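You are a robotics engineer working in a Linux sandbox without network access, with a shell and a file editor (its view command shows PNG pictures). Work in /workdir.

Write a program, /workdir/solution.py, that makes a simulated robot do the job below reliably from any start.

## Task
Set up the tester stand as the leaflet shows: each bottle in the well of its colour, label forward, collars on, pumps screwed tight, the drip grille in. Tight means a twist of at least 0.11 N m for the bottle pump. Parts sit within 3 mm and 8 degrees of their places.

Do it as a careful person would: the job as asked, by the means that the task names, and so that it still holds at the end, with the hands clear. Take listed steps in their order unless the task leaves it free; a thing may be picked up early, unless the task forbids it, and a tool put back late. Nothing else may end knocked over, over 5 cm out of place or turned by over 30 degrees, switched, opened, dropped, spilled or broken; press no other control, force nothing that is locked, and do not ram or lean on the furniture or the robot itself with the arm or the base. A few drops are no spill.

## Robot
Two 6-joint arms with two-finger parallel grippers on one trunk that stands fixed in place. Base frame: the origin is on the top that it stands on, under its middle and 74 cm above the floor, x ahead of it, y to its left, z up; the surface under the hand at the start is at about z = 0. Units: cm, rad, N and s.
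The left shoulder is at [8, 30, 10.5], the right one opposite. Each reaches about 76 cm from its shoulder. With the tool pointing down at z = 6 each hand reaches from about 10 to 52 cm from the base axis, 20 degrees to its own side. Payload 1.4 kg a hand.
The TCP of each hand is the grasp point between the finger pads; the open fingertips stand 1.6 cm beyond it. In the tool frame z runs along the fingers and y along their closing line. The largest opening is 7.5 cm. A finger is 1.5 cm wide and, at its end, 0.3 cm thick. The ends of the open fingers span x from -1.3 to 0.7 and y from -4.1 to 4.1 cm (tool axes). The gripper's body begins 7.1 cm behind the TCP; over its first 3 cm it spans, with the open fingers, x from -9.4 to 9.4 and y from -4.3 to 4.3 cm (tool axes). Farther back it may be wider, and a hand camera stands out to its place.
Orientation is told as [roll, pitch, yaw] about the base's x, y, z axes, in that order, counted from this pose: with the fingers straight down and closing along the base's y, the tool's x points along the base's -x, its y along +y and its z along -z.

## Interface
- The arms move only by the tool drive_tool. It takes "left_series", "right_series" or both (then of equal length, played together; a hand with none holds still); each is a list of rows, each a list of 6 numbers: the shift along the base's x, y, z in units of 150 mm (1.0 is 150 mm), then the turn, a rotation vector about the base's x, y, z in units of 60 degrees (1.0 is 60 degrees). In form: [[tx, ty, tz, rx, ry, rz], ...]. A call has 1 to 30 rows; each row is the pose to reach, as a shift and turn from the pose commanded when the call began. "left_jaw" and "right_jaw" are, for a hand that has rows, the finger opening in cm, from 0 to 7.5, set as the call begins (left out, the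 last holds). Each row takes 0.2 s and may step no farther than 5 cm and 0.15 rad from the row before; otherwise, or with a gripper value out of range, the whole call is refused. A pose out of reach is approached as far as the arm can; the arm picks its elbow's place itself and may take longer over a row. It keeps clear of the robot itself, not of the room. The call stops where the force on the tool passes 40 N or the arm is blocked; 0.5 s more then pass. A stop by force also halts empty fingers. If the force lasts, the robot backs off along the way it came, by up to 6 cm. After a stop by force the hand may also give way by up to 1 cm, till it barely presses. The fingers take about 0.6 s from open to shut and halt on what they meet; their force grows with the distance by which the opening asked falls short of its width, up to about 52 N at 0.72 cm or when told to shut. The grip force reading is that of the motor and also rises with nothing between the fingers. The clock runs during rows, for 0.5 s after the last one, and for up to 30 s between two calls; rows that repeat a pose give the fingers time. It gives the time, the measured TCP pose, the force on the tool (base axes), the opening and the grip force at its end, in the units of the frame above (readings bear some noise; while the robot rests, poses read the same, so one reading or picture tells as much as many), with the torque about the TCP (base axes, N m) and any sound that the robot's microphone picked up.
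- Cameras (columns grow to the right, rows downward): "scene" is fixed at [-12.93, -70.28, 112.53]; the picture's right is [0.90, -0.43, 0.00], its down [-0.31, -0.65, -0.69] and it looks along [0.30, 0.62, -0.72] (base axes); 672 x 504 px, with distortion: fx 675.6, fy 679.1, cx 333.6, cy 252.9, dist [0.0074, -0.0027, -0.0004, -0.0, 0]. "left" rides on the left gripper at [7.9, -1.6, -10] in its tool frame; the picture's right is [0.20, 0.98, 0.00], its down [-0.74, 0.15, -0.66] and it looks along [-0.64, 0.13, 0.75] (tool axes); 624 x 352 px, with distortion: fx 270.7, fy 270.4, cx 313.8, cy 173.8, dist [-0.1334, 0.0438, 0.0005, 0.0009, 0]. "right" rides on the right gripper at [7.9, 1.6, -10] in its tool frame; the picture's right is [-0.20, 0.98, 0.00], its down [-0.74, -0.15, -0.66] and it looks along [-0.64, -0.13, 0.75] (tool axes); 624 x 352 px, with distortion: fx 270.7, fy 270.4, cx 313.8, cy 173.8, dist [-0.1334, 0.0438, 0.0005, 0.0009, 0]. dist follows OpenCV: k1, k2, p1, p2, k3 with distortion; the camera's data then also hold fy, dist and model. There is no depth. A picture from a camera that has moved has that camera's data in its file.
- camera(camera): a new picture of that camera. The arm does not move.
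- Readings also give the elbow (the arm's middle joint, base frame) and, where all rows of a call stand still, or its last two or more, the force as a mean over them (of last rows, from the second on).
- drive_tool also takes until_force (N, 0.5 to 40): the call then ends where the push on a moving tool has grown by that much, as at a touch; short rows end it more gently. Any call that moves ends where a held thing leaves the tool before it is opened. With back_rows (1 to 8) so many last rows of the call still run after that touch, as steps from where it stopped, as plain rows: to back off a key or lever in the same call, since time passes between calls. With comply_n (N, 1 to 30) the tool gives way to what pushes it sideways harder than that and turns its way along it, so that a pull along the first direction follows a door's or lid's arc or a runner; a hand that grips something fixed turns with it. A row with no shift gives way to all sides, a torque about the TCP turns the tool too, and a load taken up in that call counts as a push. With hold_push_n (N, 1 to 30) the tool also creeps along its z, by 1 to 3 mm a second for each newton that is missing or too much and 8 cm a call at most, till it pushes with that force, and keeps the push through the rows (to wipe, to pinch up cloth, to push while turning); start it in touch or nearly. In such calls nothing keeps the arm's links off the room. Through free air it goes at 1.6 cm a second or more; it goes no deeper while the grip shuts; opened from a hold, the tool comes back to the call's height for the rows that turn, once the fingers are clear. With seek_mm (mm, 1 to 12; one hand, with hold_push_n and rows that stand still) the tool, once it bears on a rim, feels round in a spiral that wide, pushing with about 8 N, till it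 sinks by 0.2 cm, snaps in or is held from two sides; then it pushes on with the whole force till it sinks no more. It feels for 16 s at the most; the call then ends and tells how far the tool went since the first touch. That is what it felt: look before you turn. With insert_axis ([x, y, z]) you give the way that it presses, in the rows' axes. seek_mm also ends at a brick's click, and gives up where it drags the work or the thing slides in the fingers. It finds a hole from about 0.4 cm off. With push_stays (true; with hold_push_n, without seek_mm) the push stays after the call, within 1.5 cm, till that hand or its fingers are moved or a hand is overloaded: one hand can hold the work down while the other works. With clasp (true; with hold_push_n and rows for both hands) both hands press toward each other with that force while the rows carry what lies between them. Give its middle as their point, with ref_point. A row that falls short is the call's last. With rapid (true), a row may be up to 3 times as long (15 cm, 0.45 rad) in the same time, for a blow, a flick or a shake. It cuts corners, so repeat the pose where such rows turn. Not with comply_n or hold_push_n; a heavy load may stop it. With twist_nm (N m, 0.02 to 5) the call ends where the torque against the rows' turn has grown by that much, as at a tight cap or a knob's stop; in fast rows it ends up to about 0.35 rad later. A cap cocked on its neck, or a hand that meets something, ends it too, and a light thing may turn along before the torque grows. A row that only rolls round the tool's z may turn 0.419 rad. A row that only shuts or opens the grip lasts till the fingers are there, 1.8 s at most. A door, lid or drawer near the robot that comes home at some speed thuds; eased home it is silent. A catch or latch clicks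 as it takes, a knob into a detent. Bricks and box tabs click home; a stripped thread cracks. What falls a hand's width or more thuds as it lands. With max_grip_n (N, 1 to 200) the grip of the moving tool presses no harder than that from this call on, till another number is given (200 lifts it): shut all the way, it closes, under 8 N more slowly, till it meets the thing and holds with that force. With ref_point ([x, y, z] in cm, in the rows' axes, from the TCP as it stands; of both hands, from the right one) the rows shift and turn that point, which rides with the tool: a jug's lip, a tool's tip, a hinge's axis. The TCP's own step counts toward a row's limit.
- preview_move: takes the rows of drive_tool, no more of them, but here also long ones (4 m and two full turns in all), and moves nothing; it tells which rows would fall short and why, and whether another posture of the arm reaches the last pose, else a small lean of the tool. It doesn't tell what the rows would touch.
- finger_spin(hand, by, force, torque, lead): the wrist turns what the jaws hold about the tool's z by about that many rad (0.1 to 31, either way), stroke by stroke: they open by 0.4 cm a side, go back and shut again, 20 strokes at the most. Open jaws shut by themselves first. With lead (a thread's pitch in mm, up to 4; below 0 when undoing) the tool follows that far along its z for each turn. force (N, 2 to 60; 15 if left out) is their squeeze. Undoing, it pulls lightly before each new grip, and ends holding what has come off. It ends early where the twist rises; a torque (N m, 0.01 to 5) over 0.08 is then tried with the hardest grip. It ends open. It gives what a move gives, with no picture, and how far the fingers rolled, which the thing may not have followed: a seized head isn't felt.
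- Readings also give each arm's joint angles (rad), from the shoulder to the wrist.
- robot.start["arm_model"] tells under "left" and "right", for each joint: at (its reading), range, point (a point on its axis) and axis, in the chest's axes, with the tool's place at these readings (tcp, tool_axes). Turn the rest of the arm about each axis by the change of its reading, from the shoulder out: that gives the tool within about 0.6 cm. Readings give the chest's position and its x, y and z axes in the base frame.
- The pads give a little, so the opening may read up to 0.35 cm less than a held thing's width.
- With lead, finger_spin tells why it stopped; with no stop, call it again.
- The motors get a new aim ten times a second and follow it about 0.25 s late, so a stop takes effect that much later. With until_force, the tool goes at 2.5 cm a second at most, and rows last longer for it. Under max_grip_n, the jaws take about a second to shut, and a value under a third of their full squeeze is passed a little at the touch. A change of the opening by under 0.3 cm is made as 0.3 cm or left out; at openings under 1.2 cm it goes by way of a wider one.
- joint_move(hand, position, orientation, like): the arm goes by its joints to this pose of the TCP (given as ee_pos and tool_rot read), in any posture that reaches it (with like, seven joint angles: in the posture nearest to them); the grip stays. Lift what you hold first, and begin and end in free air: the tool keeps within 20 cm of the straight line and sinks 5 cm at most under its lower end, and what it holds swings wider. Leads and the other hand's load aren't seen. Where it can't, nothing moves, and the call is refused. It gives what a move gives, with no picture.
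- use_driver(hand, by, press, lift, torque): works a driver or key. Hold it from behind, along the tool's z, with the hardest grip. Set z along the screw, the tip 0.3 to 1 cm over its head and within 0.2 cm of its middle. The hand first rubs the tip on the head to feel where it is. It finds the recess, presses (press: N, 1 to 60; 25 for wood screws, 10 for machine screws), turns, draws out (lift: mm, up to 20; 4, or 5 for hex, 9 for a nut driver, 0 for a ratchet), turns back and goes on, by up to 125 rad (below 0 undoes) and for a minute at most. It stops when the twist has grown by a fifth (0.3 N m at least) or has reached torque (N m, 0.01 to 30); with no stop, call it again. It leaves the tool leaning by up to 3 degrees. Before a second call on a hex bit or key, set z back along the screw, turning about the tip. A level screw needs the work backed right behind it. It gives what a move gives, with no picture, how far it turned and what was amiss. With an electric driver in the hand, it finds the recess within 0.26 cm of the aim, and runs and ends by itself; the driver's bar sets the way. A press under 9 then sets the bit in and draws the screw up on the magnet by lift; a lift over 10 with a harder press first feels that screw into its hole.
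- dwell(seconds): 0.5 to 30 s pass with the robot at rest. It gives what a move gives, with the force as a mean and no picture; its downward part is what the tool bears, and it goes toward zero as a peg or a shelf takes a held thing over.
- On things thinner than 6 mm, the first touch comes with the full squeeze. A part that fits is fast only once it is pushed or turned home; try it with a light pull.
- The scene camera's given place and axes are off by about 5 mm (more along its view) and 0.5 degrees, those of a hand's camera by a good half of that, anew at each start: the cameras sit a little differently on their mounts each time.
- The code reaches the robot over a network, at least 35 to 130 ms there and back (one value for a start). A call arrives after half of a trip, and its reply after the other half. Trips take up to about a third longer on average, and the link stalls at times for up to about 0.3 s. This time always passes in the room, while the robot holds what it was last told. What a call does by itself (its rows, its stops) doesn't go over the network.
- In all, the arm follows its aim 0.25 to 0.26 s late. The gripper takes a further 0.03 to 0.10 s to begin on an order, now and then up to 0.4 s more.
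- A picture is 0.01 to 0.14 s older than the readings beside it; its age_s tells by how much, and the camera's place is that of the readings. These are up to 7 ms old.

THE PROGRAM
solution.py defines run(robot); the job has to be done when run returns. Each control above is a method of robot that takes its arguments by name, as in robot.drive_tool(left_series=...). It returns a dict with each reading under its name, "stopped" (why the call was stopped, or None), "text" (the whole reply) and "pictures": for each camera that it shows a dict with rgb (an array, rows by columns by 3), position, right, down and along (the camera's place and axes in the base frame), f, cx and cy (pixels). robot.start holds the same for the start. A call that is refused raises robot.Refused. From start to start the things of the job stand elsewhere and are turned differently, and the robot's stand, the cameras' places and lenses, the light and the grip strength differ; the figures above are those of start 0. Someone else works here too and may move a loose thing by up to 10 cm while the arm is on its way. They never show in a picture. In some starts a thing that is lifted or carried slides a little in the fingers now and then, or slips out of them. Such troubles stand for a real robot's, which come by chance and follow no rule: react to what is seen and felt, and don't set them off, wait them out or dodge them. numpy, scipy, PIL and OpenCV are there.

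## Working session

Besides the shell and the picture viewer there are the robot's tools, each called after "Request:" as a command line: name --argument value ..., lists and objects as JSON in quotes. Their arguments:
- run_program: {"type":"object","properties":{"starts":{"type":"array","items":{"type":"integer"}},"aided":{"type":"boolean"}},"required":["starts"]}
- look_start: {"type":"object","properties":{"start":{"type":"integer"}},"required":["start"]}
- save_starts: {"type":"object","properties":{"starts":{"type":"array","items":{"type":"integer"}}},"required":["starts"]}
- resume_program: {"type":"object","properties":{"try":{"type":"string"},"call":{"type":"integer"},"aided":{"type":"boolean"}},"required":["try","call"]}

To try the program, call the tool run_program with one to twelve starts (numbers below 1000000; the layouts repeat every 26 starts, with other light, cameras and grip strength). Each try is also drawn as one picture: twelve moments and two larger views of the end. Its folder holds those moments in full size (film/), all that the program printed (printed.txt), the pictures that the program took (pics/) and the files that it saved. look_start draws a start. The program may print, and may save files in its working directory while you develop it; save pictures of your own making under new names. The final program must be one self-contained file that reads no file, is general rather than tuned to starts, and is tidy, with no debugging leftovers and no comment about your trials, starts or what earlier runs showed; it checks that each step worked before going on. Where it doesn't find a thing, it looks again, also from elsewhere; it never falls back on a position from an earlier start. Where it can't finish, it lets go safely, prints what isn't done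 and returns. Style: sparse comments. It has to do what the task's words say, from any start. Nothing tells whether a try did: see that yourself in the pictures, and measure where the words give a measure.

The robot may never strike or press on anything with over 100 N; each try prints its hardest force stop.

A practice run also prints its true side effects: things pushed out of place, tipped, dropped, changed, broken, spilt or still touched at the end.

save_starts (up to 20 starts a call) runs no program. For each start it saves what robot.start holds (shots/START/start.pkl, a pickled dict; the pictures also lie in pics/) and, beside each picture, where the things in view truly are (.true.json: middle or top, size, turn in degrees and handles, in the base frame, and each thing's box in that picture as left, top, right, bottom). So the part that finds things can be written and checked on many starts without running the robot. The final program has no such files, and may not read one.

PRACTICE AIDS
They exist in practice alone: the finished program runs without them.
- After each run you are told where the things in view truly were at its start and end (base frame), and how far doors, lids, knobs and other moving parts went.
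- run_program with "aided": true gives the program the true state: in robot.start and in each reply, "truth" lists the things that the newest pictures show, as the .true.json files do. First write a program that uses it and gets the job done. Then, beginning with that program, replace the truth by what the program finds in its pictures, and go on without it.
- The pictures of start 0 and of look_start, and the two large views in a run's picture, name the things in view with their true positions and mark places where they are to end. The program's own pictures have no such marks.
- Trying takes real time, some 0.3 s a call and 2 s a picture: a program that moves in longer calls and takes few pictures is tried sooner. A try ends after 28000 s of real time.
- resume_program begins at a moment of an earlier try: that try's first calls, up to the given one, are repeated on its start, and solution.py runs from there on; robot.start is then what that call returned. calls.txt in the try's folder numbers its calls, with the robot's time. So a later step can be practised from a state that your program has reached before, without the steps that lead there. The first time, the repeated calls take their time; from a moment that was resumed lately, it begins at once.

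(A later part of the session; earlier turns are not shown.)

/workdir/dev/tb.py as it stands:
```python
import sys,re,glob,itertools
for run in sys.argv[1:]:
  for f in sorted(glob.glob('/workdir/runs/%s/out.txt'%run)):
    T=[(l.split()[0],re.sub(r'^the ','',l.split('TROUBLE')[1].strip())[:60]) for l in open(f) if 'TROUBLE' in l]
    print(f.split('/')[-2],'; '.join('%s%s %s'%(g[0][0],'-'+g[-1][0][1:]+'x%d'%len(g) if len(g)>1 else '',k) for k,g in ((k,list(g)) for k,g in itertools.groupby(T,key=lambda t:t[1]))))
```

Request:
run_program --starts '[29,31,34,38,41,42,46,47,48,49,50,51]' --aided true

```text
start 29: the program ran to its end; ended at 1734 s after 1108 calls; force stops 0; side effects: none; picture: runs/022_start29/film.png
truly, at the start (base frame, cm): blue tester bottle middle [12.8, 16.7, 5.7], turned -115.0 degrees; tester collar middle [9.2, 9.6, 0.5], turned -22.0 degrees; orange tester bottle middle [32.2, 12.6, 5.7], turned 130.0 degrees; tester collar middle [50.8, -4.5, 0.5], turned 164.0 degrees; green tester bottle middle [8.4, -4.2, 5.7], turned -100.0 degrees; tester collar middle [54.7, -15.8, 0.5], turned 23.0 degrees; pink tester bottle middle [24.2, 23.5, 5.7], turned 126.0 degrees; tester collar middle [35.6, -24.3, 0.5], turned 151.0 degrees; drip grille middle [-13.0, 18.4, 0.7], turned -31.0 degrees; bottle pump middle [33.4, -35.4, 1.5], turned -131.0 degrees; bottle pump middle [42.0, 9.5, 1.3], turned 27.0 degrees; bottle pump middle [35.5, -26.3, 2.6], turned -122.0 degrees; bottle pump middle [40.9, 7.3, 1.9], turned -172.0 degrees; leaflet middle [49.7, 19.0, 13.3], turned -49.0 degrees; sealed cotton pads carton middle [14.8, 60.1, 4.5], turned -44.0 degrees
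truly, at the end (base frame, cm): blue tester bottle middle [22.1, 8.3, 6.5], turned -47.0 degrees; tester collar middle [22.0, 8.3, 10.3], turned 26.0 degrees; orange tester bottle middle [27.9, 2.5, 6.5], turned -47.0 degrees; tester collar middle [33.7, -3.3, 10.3], turned 150.0 degrees; green tester bottle middle [33.7, -3.3, 6.5], turned -46.0 degrees; tester collar middle [27.9, 2.6, 10.3], turned -167.0 degrees; drip grille middle [26.3, -4.9, 3.3], turned -45.0 degrees; bottle pump middle [33.2, -2.7, 9.3], turned -141.0 degrees; bottle pump middle [28.2, 1.9, 9.3], turned 29.0 degrees; bottle pump middle [21.9, 9.0, 9.3], turned -167.0 degrees; sealed cotton pads carton middle [14.8, 60.1, 4.5], turned -44.0 degrees
The tester stand is set up. troubles 14 crash 0 t 1734 wall 1895 cpu 238

start 31: the program ran to its end; ended at 1228 s after 783 calls; force stops 0; side effects: none; picture: runs/022_start31/film.png
truly, at the start (base frame, cm): blue tester bottle middle [53.8, 48.6, 5.7], turned 70.0 degrees; tester collar middle [22.7, 7.7, 0.5], turned -66.0 degrees; orange tester bottle middle [49.0, 38.0, 5.7], turned 66.0 degrees; tester collar middle [16.4, 13.4, 0.5], turned 84.0 degrees; green tester bottle middle [33.1, 37.5, 5.7], turned 111.0 degrees; tester collar middle [48.5, -1.4, 0.5], turned -86.0 degrees; pink tester bottle middle [47.9, 8.9, 5.7], turned 145.0 degrees; tester collar middle [12.2, 3.3, 0.5], turned 73.0 degrees; drip grille middle [16.2, 47.1, 0.7], turned -98.0 degrees; bottle pump middle [36.1, -2.5, 4.3], turned 23.0 degrees; bottle pump middle [19.2, -16.5, 1.5], turned 97.0 degrees; bottle pump middle [49.1, 30.0, 1.6], turned 4.0 degrees; bottle pump middle [16.5, -8.4, 1.5], turned -123.0 degrees; leaflet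 middle [64.8, 1.3, 13.3], turned -86.0 degrees
truly, at the end (base frame, cm): blue tester bottle middle [36.5, 25.3, 6.5], turned -92.0 degrees; tester collar middle [36.5, 17.1, 10.3], turned 9.0 degrees; orange tester bottle middle [36.5, 17.1, 6.5], turned -92.0 degrees; tester collar middle [36.5, 8.9, 10.3], turned 24.0 degrees; green tester bottle middle [36.5, 8.9, 6.5], turned -92.0 degrees; tester collar middle [36.5, 0.7, 10.3], turned -42.0 degrees; pink tester bottle middle [36.5, 0.7, 6.5], turned -92.0 degrees; tester collar middle [36.6, 25.3, 10.3], turned 102.0 degrees; drip grille middle [30.1, 13.1, 3.3], turned 90.0 degrees; bottle pump middle [36.6, 17.8, 9.3], turned 174.0 degrees; bottle pump middle [37.2, 25.6, 9.3], turned 111.0 degrees; bottle pump middle [37.0, 1.2, 9.3], turned 136.0 degrees; bottle pump middle [36.4, 9.6, 9.3], turned -172.0 degrees; detangler middle [17.5, -80.5, 4.0], turned -80.0 degrees; gift tray middle [31.5, -85.0, 1.8], turned -90.0 degrees; bath foam middle [9.5, -85.5, 4.0], turned -85.0 degrees
The tester stand is set up. troubles 5 crash 0 t 1228 wall 1387 cpu 124

start 34: the program ran to its end; ended at 1251 s after 755 calls; force stops 0; side effects: none; picture: runs/022_start34/film.png
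truly, at the start (base frame, cm): blue tester bottle middle [57.7, 30.9, 5.7], turned -41.0 degrees; tester collar middle [25.1, 0.7, 0.5], turned 82.0 degrees; orange tester bottle middle [20.0, 26.4, 5.7], turned -81.0 degrees; tester collar middle [22.0, -28.8, 0.5], turned -166.0 degrees; green tester bottle middle [46.9, 6.0, 5.7], turned -121.0 degrees; tester collar middle [12.2, 6.2, 0.5], turned -158.0 degrees; pink tester bottle middle [18.2, 19.1, 5.7], turned -147.0 degrees; tester collar middle [12.1, -4.5, 0.5], turned 46.0 degrees; drip grille middle [35.3, 32.2, 0.7], turned -76.0 degrees; bottle pump middle [15.3, -14.6, 1.5], turned 111.0 degrees; bottle pump middle [27.4, -23.4, 1.5], turned -14.0 degrees; bottle pump middle [43.3, -39.3, 1.5], turned -122.0 degrees; bottle pump middle [31.6, -27.9, 1.5], turned 100.0 degrees; sealed cotton pads carton middle [68.0, 47.0, 4.5], turned -89.0 degrees; leaflet middle [63.0, -3.1, 13.3], turned -84.0 degrees
truly, at the end (base frame, cm): orange tester bottle middle [36.5, -2.9, 6.5], turned -92.0 degrees; tester collar middle [36.5, -2.9, 10.3], turned -61.0 degrees; green tester bottle middle [36.5, -11.1, 6.5], turned -92.0 degrees; tester collar middle [36.5, -11.1, 10.3], turned -163.0 degrees; pink tester bottle middle [36.5, -19.3, 6.5], turned -92.0 degrees; tester collar middle [36.4, -19.3, 10.3], turned -17.0 degrees; drip grille middle [30.1, -6.9, 3.3], turned -90.0 degrees; bottle pump middle [36.6, 6.0, 9.3], turned 172.0 degrees; bottle pump middle [37.0, -10.6, 9.3], turned 134.0 degrees; bottle pump middle [37.0, -18.7, 9.3], turned 141.0 degrees; bottle pump middle [36.7, -2.2, 9.3], turned 163.0 degrees
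The tester stand is set up. troubles 8 crash 0 t 1250 wall 1396 cpu 159

start 38: the program ran to its end; ended at 1263 s after 862 calls; force stops 0; side effects: none; picture: runs/022_start38/film.png
truly, at the start (base frame, cm): blue tester bottle middle [26.3, 9.1, 5.7], turned 9.0 degrees; tester collar middle [46.7, -5.6, 0.5], turned -132.0 degrees; orange tester bottle middle [34.1, 16.1, 5.7], turned -2.0 degrees; tester collar middle [15.5, 8.5, 0.5], turned 62.0 degrees; green tester bottle middle [43.9, 13.7, 5.7], turned -153.0 degrees; tester collar middle [12.8, -52.6, 0.5], turned -56.0 degrees; pink tester bottle middle [14.5, 0.1, 5.7], turned 177.0 degrees; tester collar middle [12.8, -23.3, 0.5], turned 149.0 degrees; drip grille middle [28.8, 36.7, 0.7], turned 64.0 degrees; bottle pump middle [46.9, -28.5, 1.5], turned 163.0 degrees; bottle pump middle [37.5, -32.5, 1.9], turned 101.0 degrees; bottle pump middle [23.0, -27.1, 1.5], turned 153.0 degrees; bottle pump middle [44.6, -36.3, 1.6], turned -138.0 degrees; leaflet middle [65.9, -22.5, 13.3], turned -89.0 degrees; sealed cotton pads carton middle [68.0, 42.0, 4.5], turned -89.0 degrees
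truly, at the end (base frame, cm): blue tester bottle middle [36.5, 0.3, 6.5], turned -91.0 degrees; tester collar middle [36.5, -16.1, 10.3], turned 153.0 degrees; orange tester bottle middle [36.5, -7.9, 6.5], turned -92.0 degrees; tester collar middle [36.5, -24.3, 10.3], turned -31.0 degrees; green tester bottle middle [36.5, -16.1, 6.5], turned -92.0 degrees; tester collar middle [36.5, -7.9, 10.3], turned 161.0 degrees; pink tester bottle middle [36.5, -24.3, 6.5], turned -92.0 degrees; tester collar middle [36.4, 0.2, 10.3], turned -147.0 degrees; drip grille middle [30.3, -11.9, 3.3], turned -90.0 degrees; bottle pump middle [36.6, 1.0, 9.3], turned 173.0 degrees; bottle pump middle [37.2, -24.0, 9.3], turned 111.0 degrees; bottle pump middle [36.7, -7.2, 9.3], turned 164.0 degrees; bottle pump middle [36.9, -15.5, 9.3], turned 145.0 degrees
The tester stand is set up. troubles 4 crash 0 t 1262 wall 1473 cpu 124

start 41: the program ran to its end; ended at 1060 s after 668 calls; force stops 0; side effects: none; picture: runs/022_start41/film.png
truly, at the start (base frame, cm): blue tester bottle middle [55.1, 0.2, 5.7], turned -8.0 degrees; tester collar middle [28.3, 3.0, 0.5], turned 94.0 degrees; orange tester bottle middle [36.2, 8.6, 5.7], turned -50.0 degrees; tester collar middle [45.6, -36.6, 0.5], turned -95.0 degrees; green tester bottle middle [44.7, 21.1, 5.7], turned 137.0 degrees; tester collar middle [47.2, -16.7, 0.5], turned -84.0 degrees; pink tester bottle middle [13.0, 4.5, 5.7], turned -72.0 degrees; tester collar middle [10.2, -3.3, 0.5], turned 156.0 degrees; drip grille middle [20.5, 12.9, 0.7], turned -84.0 degrees; bottle pump middle [20.4, -44.8, 1.5], turned -11.0 degrees; bottle pump middle [17.3, -27.4, 1.5], turned -28.0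 degrees; bottle pump middle [13.1, -40.4, 1.5], turned 5.0 degrees; bottle pump middle [46.1, -23.8, 1.5], turned -32.0 degrees; leaflet middle [62.6, -26.8, 13.3], turned -86.0 degrees; sealed cotton pads carton middle [68.0, 37.0, 4.5], turned -89.0 degrees
truly, at the end (base frame, cm): blue tester bottle middle [36.5, -4.7, 6.5], turned -92.0 degrees; tester collar middle [36.5, -21.1, 10.3], turned 4.0 degrees; orange tester bottle middle [36.5, -12.9, 6.5], turned -92.0 degrees; tester collar middle [36.4, -13.0, 10.3], turned -35.0 degrees; green tester bottle middle [36.5, -21.1, 6.5], turned -92.0 degrees; tester collar middle [36.5, -4.7, 10.3], turned -86.0 degrees; pink tester bottle middle [36.5, -29.2, 6.5], turned -90.0 degrees; tester collar middle [36.5, -29.2, 10.3], turned 68.0 degrees; drip grille middle [30.2, -16.9, 3.3], turned -90.0 degrees; bottle pump middle [36.9, -12.3, 9.3], turned 142.0 degrees; bottle pump middle [37.1, -20.7, 9.3], turned 130.0 degrees; bottle pump middle [36.6, -4.0, 9.3], turned 176.0 degrees; bottle pump middle [36.2, -28.6, 9.3], turned -158.0 degrees; small mirror middle [45.5, 77.8, 4.7], turned -110.0 degrees
The tester stand is set up. troubles 1 crash 0 t 1059 wall 1219 cpu 94

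start 42: the program ran to its end; ended at 1353 s after 844 calls; force stops 1, the hardest at 40 N; side effects: none; picture: runs/022_start42/film.png
truly, at the start (base frame, cm): blue tester bottle middle [79.2, 40.0, 5.7], turned 15.0 degrees; tester collar middle [22.4, 30.5, 0.5], turned -27.0 degrees; orange tester bottle middle [79.0, 13.6, 5.7], turned -177.0 degrees; tester collar middle [31.8, 28.5, 0.5], turned 99.0 degrees; green tester bottle middle [70.9, 23.3, 5.7], turned 112.0 degrees; tester collar middle [57.2, 8.5, 0.5], turned -157.0 degrees; pink tester bottle middle [62.5, 32.7, 5.7], turned -3.0 degrees; tester collar middle [46.1, 6.1, 0.5], turned -154.0 degrees; drip grille middle [46.7, 52.6, 0.7], turned 43.0 degrees; bottle pump middle [31.4, 27.1, 1.5], turned 59.0 degrees; bottle pump middle [55.4, 8.3, 1.9], turned -46.0 degrees; bottle pump middle [5.2, 11.3, 1.5], turned 92.0 degrees; bottle pump middle [29.0, -1.6, 1.5], turned 9.0 degrees; leaflet middle [53.0, -16.0, 13.3], turned -138.0 degrees
truly, at the end (base frame, cm): blue tester bottle middle [50.8, 20.3, 6.5], turned -137.0 degrees; tester collar middle [33.4, 3.0, 10.3], turned -135.0 degrees; orange tester bottle middle [45.0, 14.6, 6.5], turned -137.0 degrees; tester collar middle [39.1, 8.8, 10.3], turned -128.0 degrees; green tester bottle middle [39.2, 8.8, 6.5], turned -137.0 degrees; tester collar middle [50.7, 20.3, 10.3], turned -143.0 degrees; pink tester bottle middle [33.4, 3.0, 6.5], turned -137.0 degrees; tester collar middle [45.0, 14.6, 10.3], turned -174.0 degrees; drip grille middle [37.5, 16.1, 3.3], turned 45.0 degrees; bottle pump middle [33.9, 3.4, 9.3], turned 131.0 degrees; bottle pump middle [38.6, 8.4, 9.3], turned -59.0 degrees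; bottle pump middle [51.4, 20.7, 9.3], turned 120.0 degrees; bottle pump middle [45.7, 14.6, 9.3], turned 97.0 degrees; gift tray middle [-30.8, -54.1, 1.8], turned -135.0 degrees
The tester stand is set up. troubles 5 crash 0 t 1352 wall 1444 cpu 144

start 46: the program ran to its end; ended at 1194 s after 721 calls; force stops 0; side effects: none; picture: runs/022_start46/film.png
truly, at the start (base frame, cm): blue tester bottle middle [46.8, 26.8, 5.7], turned 148.0 degrees; tester collar middle [13.6, 20.3, 0.5], turned 26.0 degrees; orange tester bottle middle [28.9, 39.6, 5.7], turned 109.0 degrees; tester collar middle [43.1, 9.7, 0.5], turned -99.0 degrees; green tester bottle middle [45.5, 18.4, 5.7], turned -38.0 degrees; tester collar middle [31.0, -8.0, 0.5], turned -31.0 degrees; pink tester bottle middle [24.7, 58.3, 5.7], turned 6.0 degrees; tester collar middle [14.7, 12.6, 0.5], turned 172.0 degrees; drip grille middle [14.1, 39.7, 0.7], turned -90.0 degrees; bottle pump middle [17.7, 0.0, 1.5], turned -104.0 degrees; bottle pump middle [47.1, 16.8, 1.6], turned -14.0 degrees; bottle pump middle [48.7, -2.5, 1.5], turned 128.0 degrees; bottle pump middle [14.1, -13.5, 1.5], turned 76.0 degrees; leaflet middle [64.5, 9.6, 13.3], turned -95.0 degrees
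truly, at the end (base frame, cm): blue tester bottle middle [36.5, 25.3, 6.5], turned -92.0 degrees; tester collar middle [36.5, 17.1, 10.3], turned 85.0 degrees; orange tester bottle middle [36.5, 17.1, 6.5], turned -91.0 degrees; tester collar middle [36.5, 25.3, 10.3], turned -41.0 degrees; green tester bottle middle [36.5, 8.9, 6.5], turned -92.0 degrees; tester collar middle [36.4, 0.7, 10.3], turned -33.0 degrees; pink tester bottle middle [36.5, 0.7, 6.5], turned -92.0 degrees; tester collar middle [36.6, 8.8, 10.3], turned -163.0 degrees; drip grille middle [30.2, 13.1, 3.3], turned 90.0 degrees; bottle pump middle [36.6, 1.4, 9.3], turned 176.0 degrees; bottle pump middle [35.9, 24.9, 9.3], turned -60.0 degrees; bottle pump middle [36.6, 9.6, 9.3], turned 170.0 degrees; bottle pump middle [36.7, 17.8, 9.3], turned 159.0 degrees; detangler middle [17.5, -80.5, 4.0], turned -80.0 degrees; gift tray middle [31.5, -85.0, 1.8], turned -90.0 degrees; bath foam middle [9.5, -85.5, 4.0], turned -85.0 degrees
The tester stand is set up. troubles 6 crash 0 t 1194 wall 1374 cpu 154

start 47: the program ran to its end; ended at 1159 s after 802 calls; force stops 0; side effects: ts pump is still touched; picture: runs/022_start47/film.png
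truly, at the start (base frame, cm): blue tester bottle middle [34.0, 19.4, 5.7], turned -35.0 degrees; tester collar middle [25.5, -25.9, 0.5], turned -37.0 degrees; orange tester bottle middle [45.9, -6.5, 5.7], turned -145.0 degrees; tester collar middle [47.5, 15.0, 0.5], turned -114.0 degrees; green tester bottle middle [46.4, 2.8, 5.7], turned -132.0 degrees; tester collar middle [8.6, -9.9, 0.5], turned 86.0 degrees; pink tester bottle middle [43.5, 22.3, 5.7], turned -161.0 degrees; tester collar middle [40.9, -29.0, 0.5], turned -64.0 degrees; drip grille middle [24.5, 28.5, 0.7], turned -93.0 degrees; bottle pump middle [42.8, 2.8, 2.3], turned -22.0 degrees; bottle pump middle [48.2, -34.0, 1.5], turned -39.0 degrees; bottle pump middle [26.1, -27.2, 4.0], turned -171.0 degrees; bottle pump middle [20.9, -20.8, 1.5], turned -149.0 degrees; leaflet middle [64.0, -11.6, 13.3], turned -87.0 degrees; sealed cotton pads carton middle [68.0, 47.0, 4.5], turned -89.0 degrees
truly, at the end (base frame, cm): blue tester bottle middle [36.5, 5.3, 6.5], turned -92.0 degrees; tester collar middle [36.4, -2.9, 10.3], turned -82.0 degrees; orange tester bottle middle [36.4, -3.0, 6.5], turned -90.0 degrees; tester collar middle [36.4, 5.3, 10.3], turned 171.0 degrees; green tester bottle middle [36.5, -11.2, 6.5], turned -90.0 degrees; tester collar middle [36.6, -11.3, 10.3], turned 126.0 degrees; pink tester bottle middle [36.5, -19.3, 6.5], turned -92.0 degrees; tester collar middle [36.4, -19.3, 10.3], turned -96.0 degrees; drip grille middle [30.3, -7.0, 3.3], turned -90.0 degrees; bottle pump middle [36.5, 6.0, 9.3], turned 178.0 degrees; bottle pump middle [35.5, -11.6, 18.9], turned -80.0 degrees; bottle pump middle [36.8, -18.6, 9.3], turned 156.0 degrees; leaflet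 middle [64.0, -11.6, 13.3], turned -87.0 degrees
Not done: 2 pump(s) not in place troubles 39 crash 0 t 1158 wall 1377 cpu 171

start 48: the program ran to its end; ended at 1410 s after 975 calls; force stops 0; side effects: none; picture: runs/022_start48/film.png
truly, at the start (base frame, cm): blue tester bottle middle [40.0, 21.9, 5.7], turned -71.0 degrees; tester collar middle [17.0, -35.6, 0.5], turned -126.0 degrees; orange tester bottle middle [36.6, 10.4, 5.7], turned -62.0 degrees; tester collar middle [22.1, -8.6, 0.5], turned -46.0 degrees; green tester bottle middle [50.9, 0.1, 5.7], turned 112.0 degrees; tester collar middle [21.8, -19.1, 0.5], turned -44.0 degrees; pink tester bottle middle [40.9, -1.5, 5.7], turned 175.0 degrees; tester collar middle [49.8, -25.5, 0.5], turned -53.0 degrees; drip grille middle [21.4, 10.6, 0.7], turned 88.0 degrees; bottle pump middle [54.0, -14.0, 1.3], turned -19.0 degrees; bottle pump middle [50.6, -17.9, 1.7], turned -47.0 degrees; bottle pump middle [53.2, -28.9, 1.6], turned -46.0 degrees; leaflet middle [65.8, -18.4, 13.3], turned -92.0 degrees; sealed cotton pads carton middle [68.0, 32.0, 4.5], turned -89.0 degrees; sealed tint gloves carton middle [68.0, 60.0, 4.5], turned -82.0 degrees; small mirror middle [45.5, 72.8, 4.7], turned -110.0 degrees
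truly, at the end (base frame, cm): blue tester bottle middle [36.6, -9.6, 6.5], turned -90.0 degrees; tester collar middle [36.5, -9.7, 10.3], turned 85.0 degrees; orange tester bottle middle [36.5, -17.9, 6.5], turned -92.0 degrees; tester collar middle [36.5, -26.1, 10.3], turned -108.0 degrees; green tester bottle middle [36.5, -26.1, 6.5], turned -92.0 degrees; tester collar middle [36.4, -34.3, 10.3], turned -129.0 degrees; pink tester bottle middle [36.5, -34.3, 6.5], turned -92.0 degrees; tester collar middle [36.5, -17.9, 10.3], turned -129.0 degrees; drip grille middle [30.2, -22.0, 3.3], turned 90.0 degrees; bottle pump middle [37.2, -17.7, 9.3], turned 106.0 degrees; bottle pump middle [37.1, -25.6, 9.3], turned 131.0 degrees; bottle pump middle [36.9, -9.0, 9.3], turned 157.0 degrees; bottle pump middle [37.2, -34.0, 9.3], turned 116.0 degrees; small mirror middle [45.5, 72.8, 4.7], turned -110.0 degrees
The tester stand is set up. troubles 9 crash 0 t 1410 wall 1595 cpu 138

start 49: the program ran to its end; ended at 1120 s after 712 calls; force stops 0; side effects: none; picture: runs/022_start49/film.png
truly, at the start (base frame, cm): blue tester bottle middle [14.0, 18.7, 5.7], turned 23.0 degrees; tester collar middle [46.7, 16.8, 0.5], turned -89.0 degrees; orange tester bottle middle [33.7, 27.7, 5.7], turned 42.0 degrees; tester collar middle [49.9, -11.6, 0.5], turned -120.0 degrees; green tester bottle middle [44.8, 29.3, 5.7], turned -70.0 degrees; tester collar middle [40.3, -20.1, 0.5], turned 78.0 degrees; pink tester bottle middle [40.2, 45.7, 5.7], turned -112.0 degrees; tester collar middle [49.7, 1.9, 0.5], turned 148.0 degrees; drip grille middle [24.4, 31.3, 0.7], turned -95.0 degrees; bottle pump middle [22.0, 2.8, 1.5], turned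 169.0 degrees; bottle pump middle [14.8, -12.7, 1.5], turned 42.0 degrees; bottle pump middle [18.6, -23.8, 1.5], turned 125.0 degrees; bottle pump middle [43.8, -9.2, 2.2], turned -7.0 degrees; leaflet middle [66.0, -0.7, 13.3], turned -92.0 degrees; sealed cotton pads carton middle [68.0, 57.0, 4.5], turned -89.0 degrees
truly, at the end (base frame, cm): blue tester bottle middle [36.5, 15.3, 6.5], turned -92.0 degrees; tester collar middle [36.5, 7.1, 10.3], turned -137.0 degrees; orange tester bottle middle [36.5, 7.1, 6.5], turned -92.0 degrees; tester collar middle [36.6, -9.3, 10.3], turned -75.0 degrees; green tester bottle middle [36.5, -1.1, 6.5], turned -92.0 degrees; tester collar middle [36.6, -1.1, 10.3], turned -61.0 degrees; pink tester bottle middle [36.5, -9.3, 6.5], turned -90.0 degrees; tester collar middle [36.5, 15.3, 10.3], turned 129.0 degrees; drip grille middle [30.2, 3.0, 3.3], turned -90.0 degrees; bottle pump middle [36.4, -0.4, 9.3], turned -175.0 degrees; bottle pump middle [36.4, 7.8, 9.3], turned -174.0 degrees; bottle pump middle [37.2, 15.3, 9.3], turned 91.0 degrees; bottle pump middle [35.9, -8.8, 9.3], turned -130.0 degrees
The tester stand is set up. troubles 6 crash 0 t 1119 wall 1239 cpu 104

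start 50: the program ran to its end; ended at 1036 s after 680 calls; force stops 0; side effects: none; picture: runs/022_start50/film.png
truly, at the start (base frame, cm): blue tester bottle middle [35.8, 73.6, 5.7], turned -96.0 degrees; tester collar middle [21.7, 5.1, 0.5], turned -101.0 degrees; orange tester bottle middle [43.6, 69.4, 5.7], turned -5.0 degrees; tester collar middle [22.5, 24.7, 0.5], turned -49.0 degrees; green tester bottle middle [25.4, 52.0, 5.7], turned 178.0 degrees; tester collar middle [45.7, 34.3, 0.5], turned -70.0 degrees; pink tester bottle middle [42.9, 52.3, 5.7], turned 132.0 degrees; tester collar middle [40.8, 1.8, 0.5], turned 162.0 degrees; drip grille middle [10.1, 51.7, 0.7], turned 101.0 degrees; bottle pump middle [44.9, 7.2, 1.7], turned 132.0 degrees; bottle pump middle [22.0, 12.3, 1.5], turned -87.0 degrees; bottle pump middle [44.3, -4.8, 1.5], turned 91.0 degrees; bottle pump middle [37.8, -21.5, 1.5], turned -85.0 degrees; leaflet middle [66.4, 14.3, 13.3], turned -90.0 degrees
truly, at the end (base frame, cm): blue tester bottle middle [36.5, 35.3, 6.5], turned -92.0 degrees; tester collar middle [36.5, 10.7, 10.3], turned -118.0 degrees; orange tester bottle middle [36.5, 27.1, 6.5], turned -92.0 degrees; tester collar middle [36.5, 27.2, 10.3], turned -66.0 degrees; green tester bottle middle [36.5, 18.9, 6.5], turned -92.0 degrees; tester collar middle [36.6, 35.3, 10.3], turned -146.0 degrees; pink tester bottle middle [36.5, 10.7, 6.5], turned -92.0 degrees; tester collar middle [36.6, 18.9, 10.3], turned -83.0 degrees; drip grille middle [30.2, 23.0, 3.3], turned -90.0 degrees; bottle pump middle [37.0, 35.9, 9.3], turned 140.0 degrees; bottle pump middle [36.9, 11.3, 9.3], turned 151.0 degrees; bottle pump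 middle [36.6, 19.6, 9.3], turned 172.0 degrees; bottle pump middle [36.5, 27.8, 9.3], turned 178.0 degrees; detangler middle [17.5, -70.5, 4.0], turned -80.0 degrees; gift tray middle [31.5, -75.0, 1.8], turned -90.0 degrees; bath foam middle [9.5, -75.5, 4.0], turned -85.0 degrees
The tester stand is set up. troubles 0 crash 0 t 1035 wall 1200 cpu 95

start 51: the program ran to its end; ended at 1486 s after 762 calls; force stops 0; side effects: none; picture: runs/022_start51/film.png
truly, at the start (base frame, cm): blue tester bottle middle [38.1, 55.3, 5.7], turned -176.0 degrees; orange tester bottle middle [54.9, 50.4, 5.7], turned 167.0 degrees; tester collar middle [47.3, 36.2, 0.5], turned 162.0 degrees; green tester bottle middle [37.2, 62.3, 5.7], turned 148.0 degrees; tester collar middle [18.5, -5.0, 0.5], turned -103.0 degrees; pink tester bottle middle [48.1, 18.1, 5.7], turned 157.0 degrees; tester collar middle [20.8, 16.6, 0.5], turned -60.0 degrees; drip grille middle [11.6, 54.5, 0.7], turned 66.0 degrees; bottle pump middle [38.7, -1.4, 2.2], turned 31.0 degrees; bottle pump middle [21.9, 14.7, 1.5], turned 18.0 degrees; bottle pump middle [24.3, 7.8, 1.5], turned 38.0 degrees; bottle pump middle [27.1, -22.6, 1.5], turned -147.0 degrees; leaflet middle [63.9, 17.8, 13.3], turned -93.0 degrees
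truly, at the end (base frame, cm): blue tester bottle middle [36.5, 35.3, 6.5], turned -92.0 degrees; tester collar middle [36.5, 35.3, 10.3], turned 21.0 degrees; orange tester bottle middle [36.4, 27.0, 6.5], turned -90.0 degrees; tester collar middle [36.5, 18.9, 10.3], turned 95.0 degrees; green tester bottle middle [36.5, 18.9, 6.5], turned -92.0 degrees; tester collar middle [36.5, 10.7, 10.3], turned -166.0 degrees; pink tester bottle middle [36.5, 10.7, 6.5], turned -91.0 degrees; tester collar middle [36.4, 26.9, 10.3], turned 12.0 degrees; drip grille middle [30.2, 23.0, 3.3], turned -90.0 degrees; bottle pump middle [38.7, -1.4, 2.2], turned 31.0 degrees; bottle pump middle [36.4, 36.0, 9.3], turned -173.0 degrees; bottle pump middle [36.7, 11.4, 9.3], turned 166.0 degrees; bottle pump middle [36.4, 19.6, 9.3], turned -171.0 degrees; detangler middle [17.5, -70.5, 4.0], turned -80.0 degrees; gift tray middle [31.5, -75.0, 1.8], turned -90.0 degrees; bath foam middle [9.5, -75.5, 4.0], turned -85.0 degrees
Not done: 1 pump(s) not in place troubles 31 crash 0 t 1485 wall 1586 cpu 277
```

```bash
cd /workdir/dev; python tb.py '022_*' | cut -c1-220 | head -60; grep -n "PICK pump\|TROUBLE\|doubt" /workdir/runs/022_start47/out.txt | cut -c1-150 | awk -F: '$1>60' | head -70
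```

```text
022_start29 #67-68x2 left arm finds no free way; #112 orange bottle has slid in the fingers; #299 collar is not seen where it was; #335-335x2 no collar can be taken; #496 pump has slid in the fingers; #691 pump doesn't g
022_start31 #153 no bottle can be taken; #644-665x3 pump is not seen where it was; #698 pump lies otherwise than it seemed
022_start34 #165 pink bottle has slid in the fingers; #312 collar has slid in the fingers; #442 right arm can't reach so far; #540 no pump can be taken; #560 pump is not seen where it was; #656-660x2 no pump can be taken
022_start38 #78 grille is not in its seat; #234 orange bottle is not in its seat; #303 orange bottle has slid in the fingers; #410 no collar can be taken
022_start41 #398 right arm finds no free way
022_start42 #151 left hand doesn't get to the green bottle; #247 left hand doesn't get to the orange bottle; #343 left arm was stopped: stopped in row 3 (left hand): the forc; #367 no collar can be taken; #547 pump is no
022_start46 #102 grille is not in its seat; #261 collar can't be taken as planned; #598-600x3 no pump can be taken; #607 right hand doesn't get to the pump
022_start47 #191 orange bottle lies otherwise than it seemed; #200-245x2 orange bottle has slid in the fingers; #379-381x2 collar is not seen where it was; #528 pump is not seen where it was; #802 pump doesn't go in; #80
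022_start48 #380 pump has slid in the fingers; #380-380x3 there is no place for the pump as it is held; #743 pump doesn't go in; #743-743x3 there is no place for the pump as it is held; #745 pump has slid in the fingers
022_start49 #49 left arm was stopped: stopped in row 4 (left hand): the held; #125-127x2 orange bottle has slid in the fingers; #189 orange bottle is not seen where it was; #624 no pump can be taken; #634 right fingers w
022_start50 
022_start51 #111 pink bottle has slid in the fingers; #327-332x3 pump is not seen where it was; #352 right arm was stopped: stopped in row 2 (right hand): the ar; #428-627x5 no pump can be taken; #635 right arm was stopp
94:#379 TROUBLE the collar is not seen where it was 
97:#381 TROUBLE the collar is not seen where it was 
99:#385   doubt pump [ 21. -19.   2.]
112:#420   doubt pump [ 26. -26.   4.]
113:#432 PICK pump right cost 4.2 lean 82 open 5.4 FINAL [ 21. -19.   2.] t 616
127:#525 PICK pump right cost 5.9 lean 73 open 5.4 FINAL [43.  2.  1.] t 797
128:#528   doubt pump [43.  2.  1.]
130:#528 TROUBLE the pump is not seen where it was 
131:#528 PICK pump right cost 9.3 lean -90 open 5.4 spot [  0. -16.] [ 48. -35.   1.] t 806
136:#549 PICK pump right cost 3.6 lean 82 open 5.4 FINAL [18. -7.  2.] t 841
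154:#656 PICK pump right cost 13.6 lean -78 open 4.1 FINAL [43.  0.  4.] t 1013
178:#802 TROUBLE the pump doesn't go in 
180:#802 TROUBLE there is no place for the pump as it is held 
182:#802 TROUBLE there is no place for the pump as it is held 
184:#802 TROUBLE there is no place for the pump as it is held 
186:#802 TROUBLE there is no place for the pump as it is held 
188:#802 TROUBLE there is no place for the pump as it is held 
190:#802 TROUBLE there is no place for the pump as it is held 
192:#802 TROUBLE there is no place for the pump as it is held 
194:#802 TROUBLE there is no place for the pump as it is held 
196:#802 TROUBLE there is no place for the pump as it is held 
198:#802 TROUBLE there is no place for the pump as it is held 
200:#802 TROUBLE there is no place for the pump as it is held 
202:#802 TROUBLE there is no place for the pump as it is held 
204:#802 TROUBLE there is no place for the pump as it is held 
206:#802 TROUBLE there is no place for the pump as it is held 
208:#802 TROUBLE there is no place for the pump as it is held 
210:#802 TROUBLE there is no place for the pump as it is held 
212:#802 TROUBLE there is no place for the pump as it is held 
214:#802 TROUBLE there is no place for the pump as it is held 
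216:#802 TROUBLE there is no place for the pump as it is held 
218:#802 TROUBLE there is no place for the pump as it is held 
220:#802 TROUBLE there is no place for the pump as it is held 
222:#802 TROUBLE there is no place for the pump as it is held 
224:#802 TROUBLE there is no place for the pump as it is held 
226:#802 TROUBLE there is no place for the pump as it is held 
228:#802 TROUBLE there is no place for the pump as it is held 
230:#802 TROUBLE there is no place for the pump as it is held 
232:#802 TROUBLE there is no place for the pump as it is held 
234:#802 TROUBLE there is no place for the pump as it is held 
236:#802 TROUBLE there is no place for the pump as it is held 
238:#802 TROUBLE there is no place for the pump as it is held 
240:#802 TROUBLE there is no place for the pump as it is held 
242:#802 TROUBLE there is no place for the pump as it is held 
```

```bash
cd /workdir/dev; sed -n 154,179p /workdir/runs/022_start47/out.txt | cut -c1-170; python v.py 022_start47 0.8 658 660 667 672 690 720 760 790 800; echo; grep -n "PICK pump\|TROUBLE\|doubt" /workdir/runs/022_start51/out.txt | cut -c1-150 | awk -F: '$1>60' | head -60
```

```text
#656 PICK pump right cost 13.6 lean -78 open 4.1 FINAL [43.  0.  4.] t 1013
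#668   load False q 0.80 (0.00 0.00 0.00|0.0 0.0 0.0)
#668   held w 2.99 q 0.80 (-0.09 0.00 0.39|0.3 0.3 -0.1)
#668 PUT pump right cost 1.3 lean -78 open 5.4 FINAL t 1030
#671   load True q 0.67 (0.08 -0.04 0.26|2.9 2.1 2.7)
#675   hover (0.08 -0.01 0.11|0.1 -0.3 -0.0)  err (-0.34 -0.04 0.01|-0.0 0.0 0.0)
#678   sink 4.8 True (-0.03 -0.01 4.91|-0.3 0.0 0.2) [0.3, 0.0, 1.8]
#695   hover (0.10 0.03 0.09|0.0 -0.1 0.0) S err (-0.09 0.20 0.07|-0.2 -0.0 -0.3)
#698   sink -0.2 False (-0.25 0.10 0.89|-1.8 -2.7 -0.6) [-1.9, 0.8, 9.5]
#712   hover (0.12 0.03 -0.05|-0.1 0.1 0.0) S err (-0.12 0.15 -0.07|-0.0 -0.1 -0.3)
#714   sink -0.2 False (-0.16 0.01 0.87|-1.6 -2.5 -0.9) [-4.4, 3.0, 10.0]
#726   hover (0.03 0.01 0.11|0.2 -0.2 -0.0) S err (0.00 0.21 0.08|-0.2 -0.0 -0.2)
#729   sink -0.2 False (-0.29 0.04 0.97|-1.9 -2.7 -0.5) [-3.7, 0.9, 10.7]
#739   hover (-0.01 0.06 0.25|0.8 -0.7 0.0) S err (-0.14 -0.13 -0.16|0.2 -0.2 0.2)
#742   sink -0.2 False (-0.04 0.24 0.78|-1.2 -2.2 -0.5) [-3.9, 3.3, 11.0]
#757   hover (0.09 0.02 0.25|0.1 -0.2 0.0) S err (0.03 0.14 0.03|-0.1 0.1 -0.1)
#760   sink -0.2 False (-0.04 0.32 0.98|-2.1 -2.4 -0.3) [0.2, -1.2, 9.3]
#771   hover (-0.04 -0.15 -0.06|-0.2 0.3 0.0) S err (-0.13 -0.05 -0.07|0.0 -0.1 -0.1)
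#773   sink -0.2 False (-0.13 -0.00 0.83|-1.7 -2.5 -1.0) [-4.7, 2.0, 8.1]
#783   hover (0.05 -0.05 0.26|0.4 -0.1 -0.0) S err (0.02 0.17 0.05|-0.1 0.0 -0.1)
#786   sink -0.2 False (-0.21 0.05 0.88|-1.8 -2.3 -0.5) [-2.4, 0.0, 10.6]
#796   hover (-0.01 -0.04 -0.00|0.1 -0.1 -0.0) S err (-0.02 0.04 -0.13|0.0 -0.1 -0.0)
#798   sink -0.2 False (-0.15 0.16 0.87|-1.5 -2.3 -0.3) [-2.0, 0.4, 10.1]
the pump doesn't go in
#802 TROUBLE the pump doesn't go in 
there is no place for the pump as it is held

85:#324 PICK pump right cost 9.6 lean -78 open 5.4 spot [ 38. -19.] [ 24. -22.   2.] t 501
86:#327   doubt pump [ 24. -22.   2.]
88:#327 TROUBLE the pump is not seen where it was 
89:#327 PICK pump right cost 7.7 lean 82 open 4.1 FINAL [ 23. -22.   1.] t 514
90:#329   doubt pump [ 23. -22.   1.]
92:#329 TROUBLE the pump is not seen where it was 
93:#329 PICK pump left cost 10.9 lean 82 open 4.1 FINAL [21. 13.  2.] t 528
94:#332   doubt pump [21. 13.  2.]
96:#332 TROUBLE the pump is not seen where it was 
97:#332 PICK pump right cost 11.6 lean 82 open 4.1 FINAL [ 24. -22.   2.] t 547
101:#352 TROUBLE the right arm was stopped: stopped in row 2 (right hand): the arm was blocked; the commanded pose is now the m 
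116:#428 TROUBLE no pump can be taken 
117:#428 PICK pump left cost 15.6 lean 80 open 2.2 spot [-34. -23.] [24.  6.  2.] t 717
121:#445 PICK pump left cost 5.7 lean 82 open 5.4 FINAL [18. 54.  2.] t 758
138:#536 TROUBLE no pump can be taken 
139:#536 PICK pump left cost 13.8 lean 73 open 4.1 FINAL [25. 15.  2.] t 910
153:#613   doubt pump [37. -1.  2.]
155:#627 TROUBLE no pump can be taken 
157:#627 TROUBLE no pump can be taken 
159:#627 TROUBLE no pump can be taken 
160:#627   doubt pump [37. -1.  1.]
162:#635 TROUBLE the right arm was stopped: stopped in row 8 (right hand): the arm was blocked; the commanded pose is now the m 
164:#643 TROUBLE no pump can be taken 
166:#643 TROUBLE no pump can be taken 
167:#643   doubt pump [37. -1.  1.]
171:#668   doubt pump [36. 26. 11.]
173:#668 TROUBLE no pump can be taken 
175:#678 TROUBLE no pump can be taken 
177:#678 TROUBLE no pump can be taken 
178:#678   doubt pump [37. -1.  1.]
180:#684 TROUBLE no pump can be taken 
182:#684 TROUBLE no pump can be taken 
184:#684 TROUBLE no pump can be taken 
185:#684   doubt pump [39. -1.  3.]
187:#696 TROUBLE no pump can be taken 
189:#696 TROUBLE no pump can be taken 
191:#696 TROUBLE no pump can be taken 
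192:#696   doubt pump [37. -1.  2.]
196:#718   doubt pump [36. 26. 11.]
198:#718 TROUBLE no pump can be taken 
200:#722 TROUBLE no pump can be taken 
202:#722 TROUBLE no pump can be taken 
203:#722   doubt pump [37. -2.  1.]
207:#747   doubt pump [36. 26. 11.]
209:#747 TROUBLE no pump can be taken 
211:#759 TROUBLE no pump can be taken 
213:#759 TROUBLE no pump can be taken 
214:#759   doubt pump [38. -1.  2.]
216:#761 TROUBLE no pump can be taken 
218:#761 TROUBLE no pump can be taken 
220:#761 TROUBLE no pump can be taken 
```

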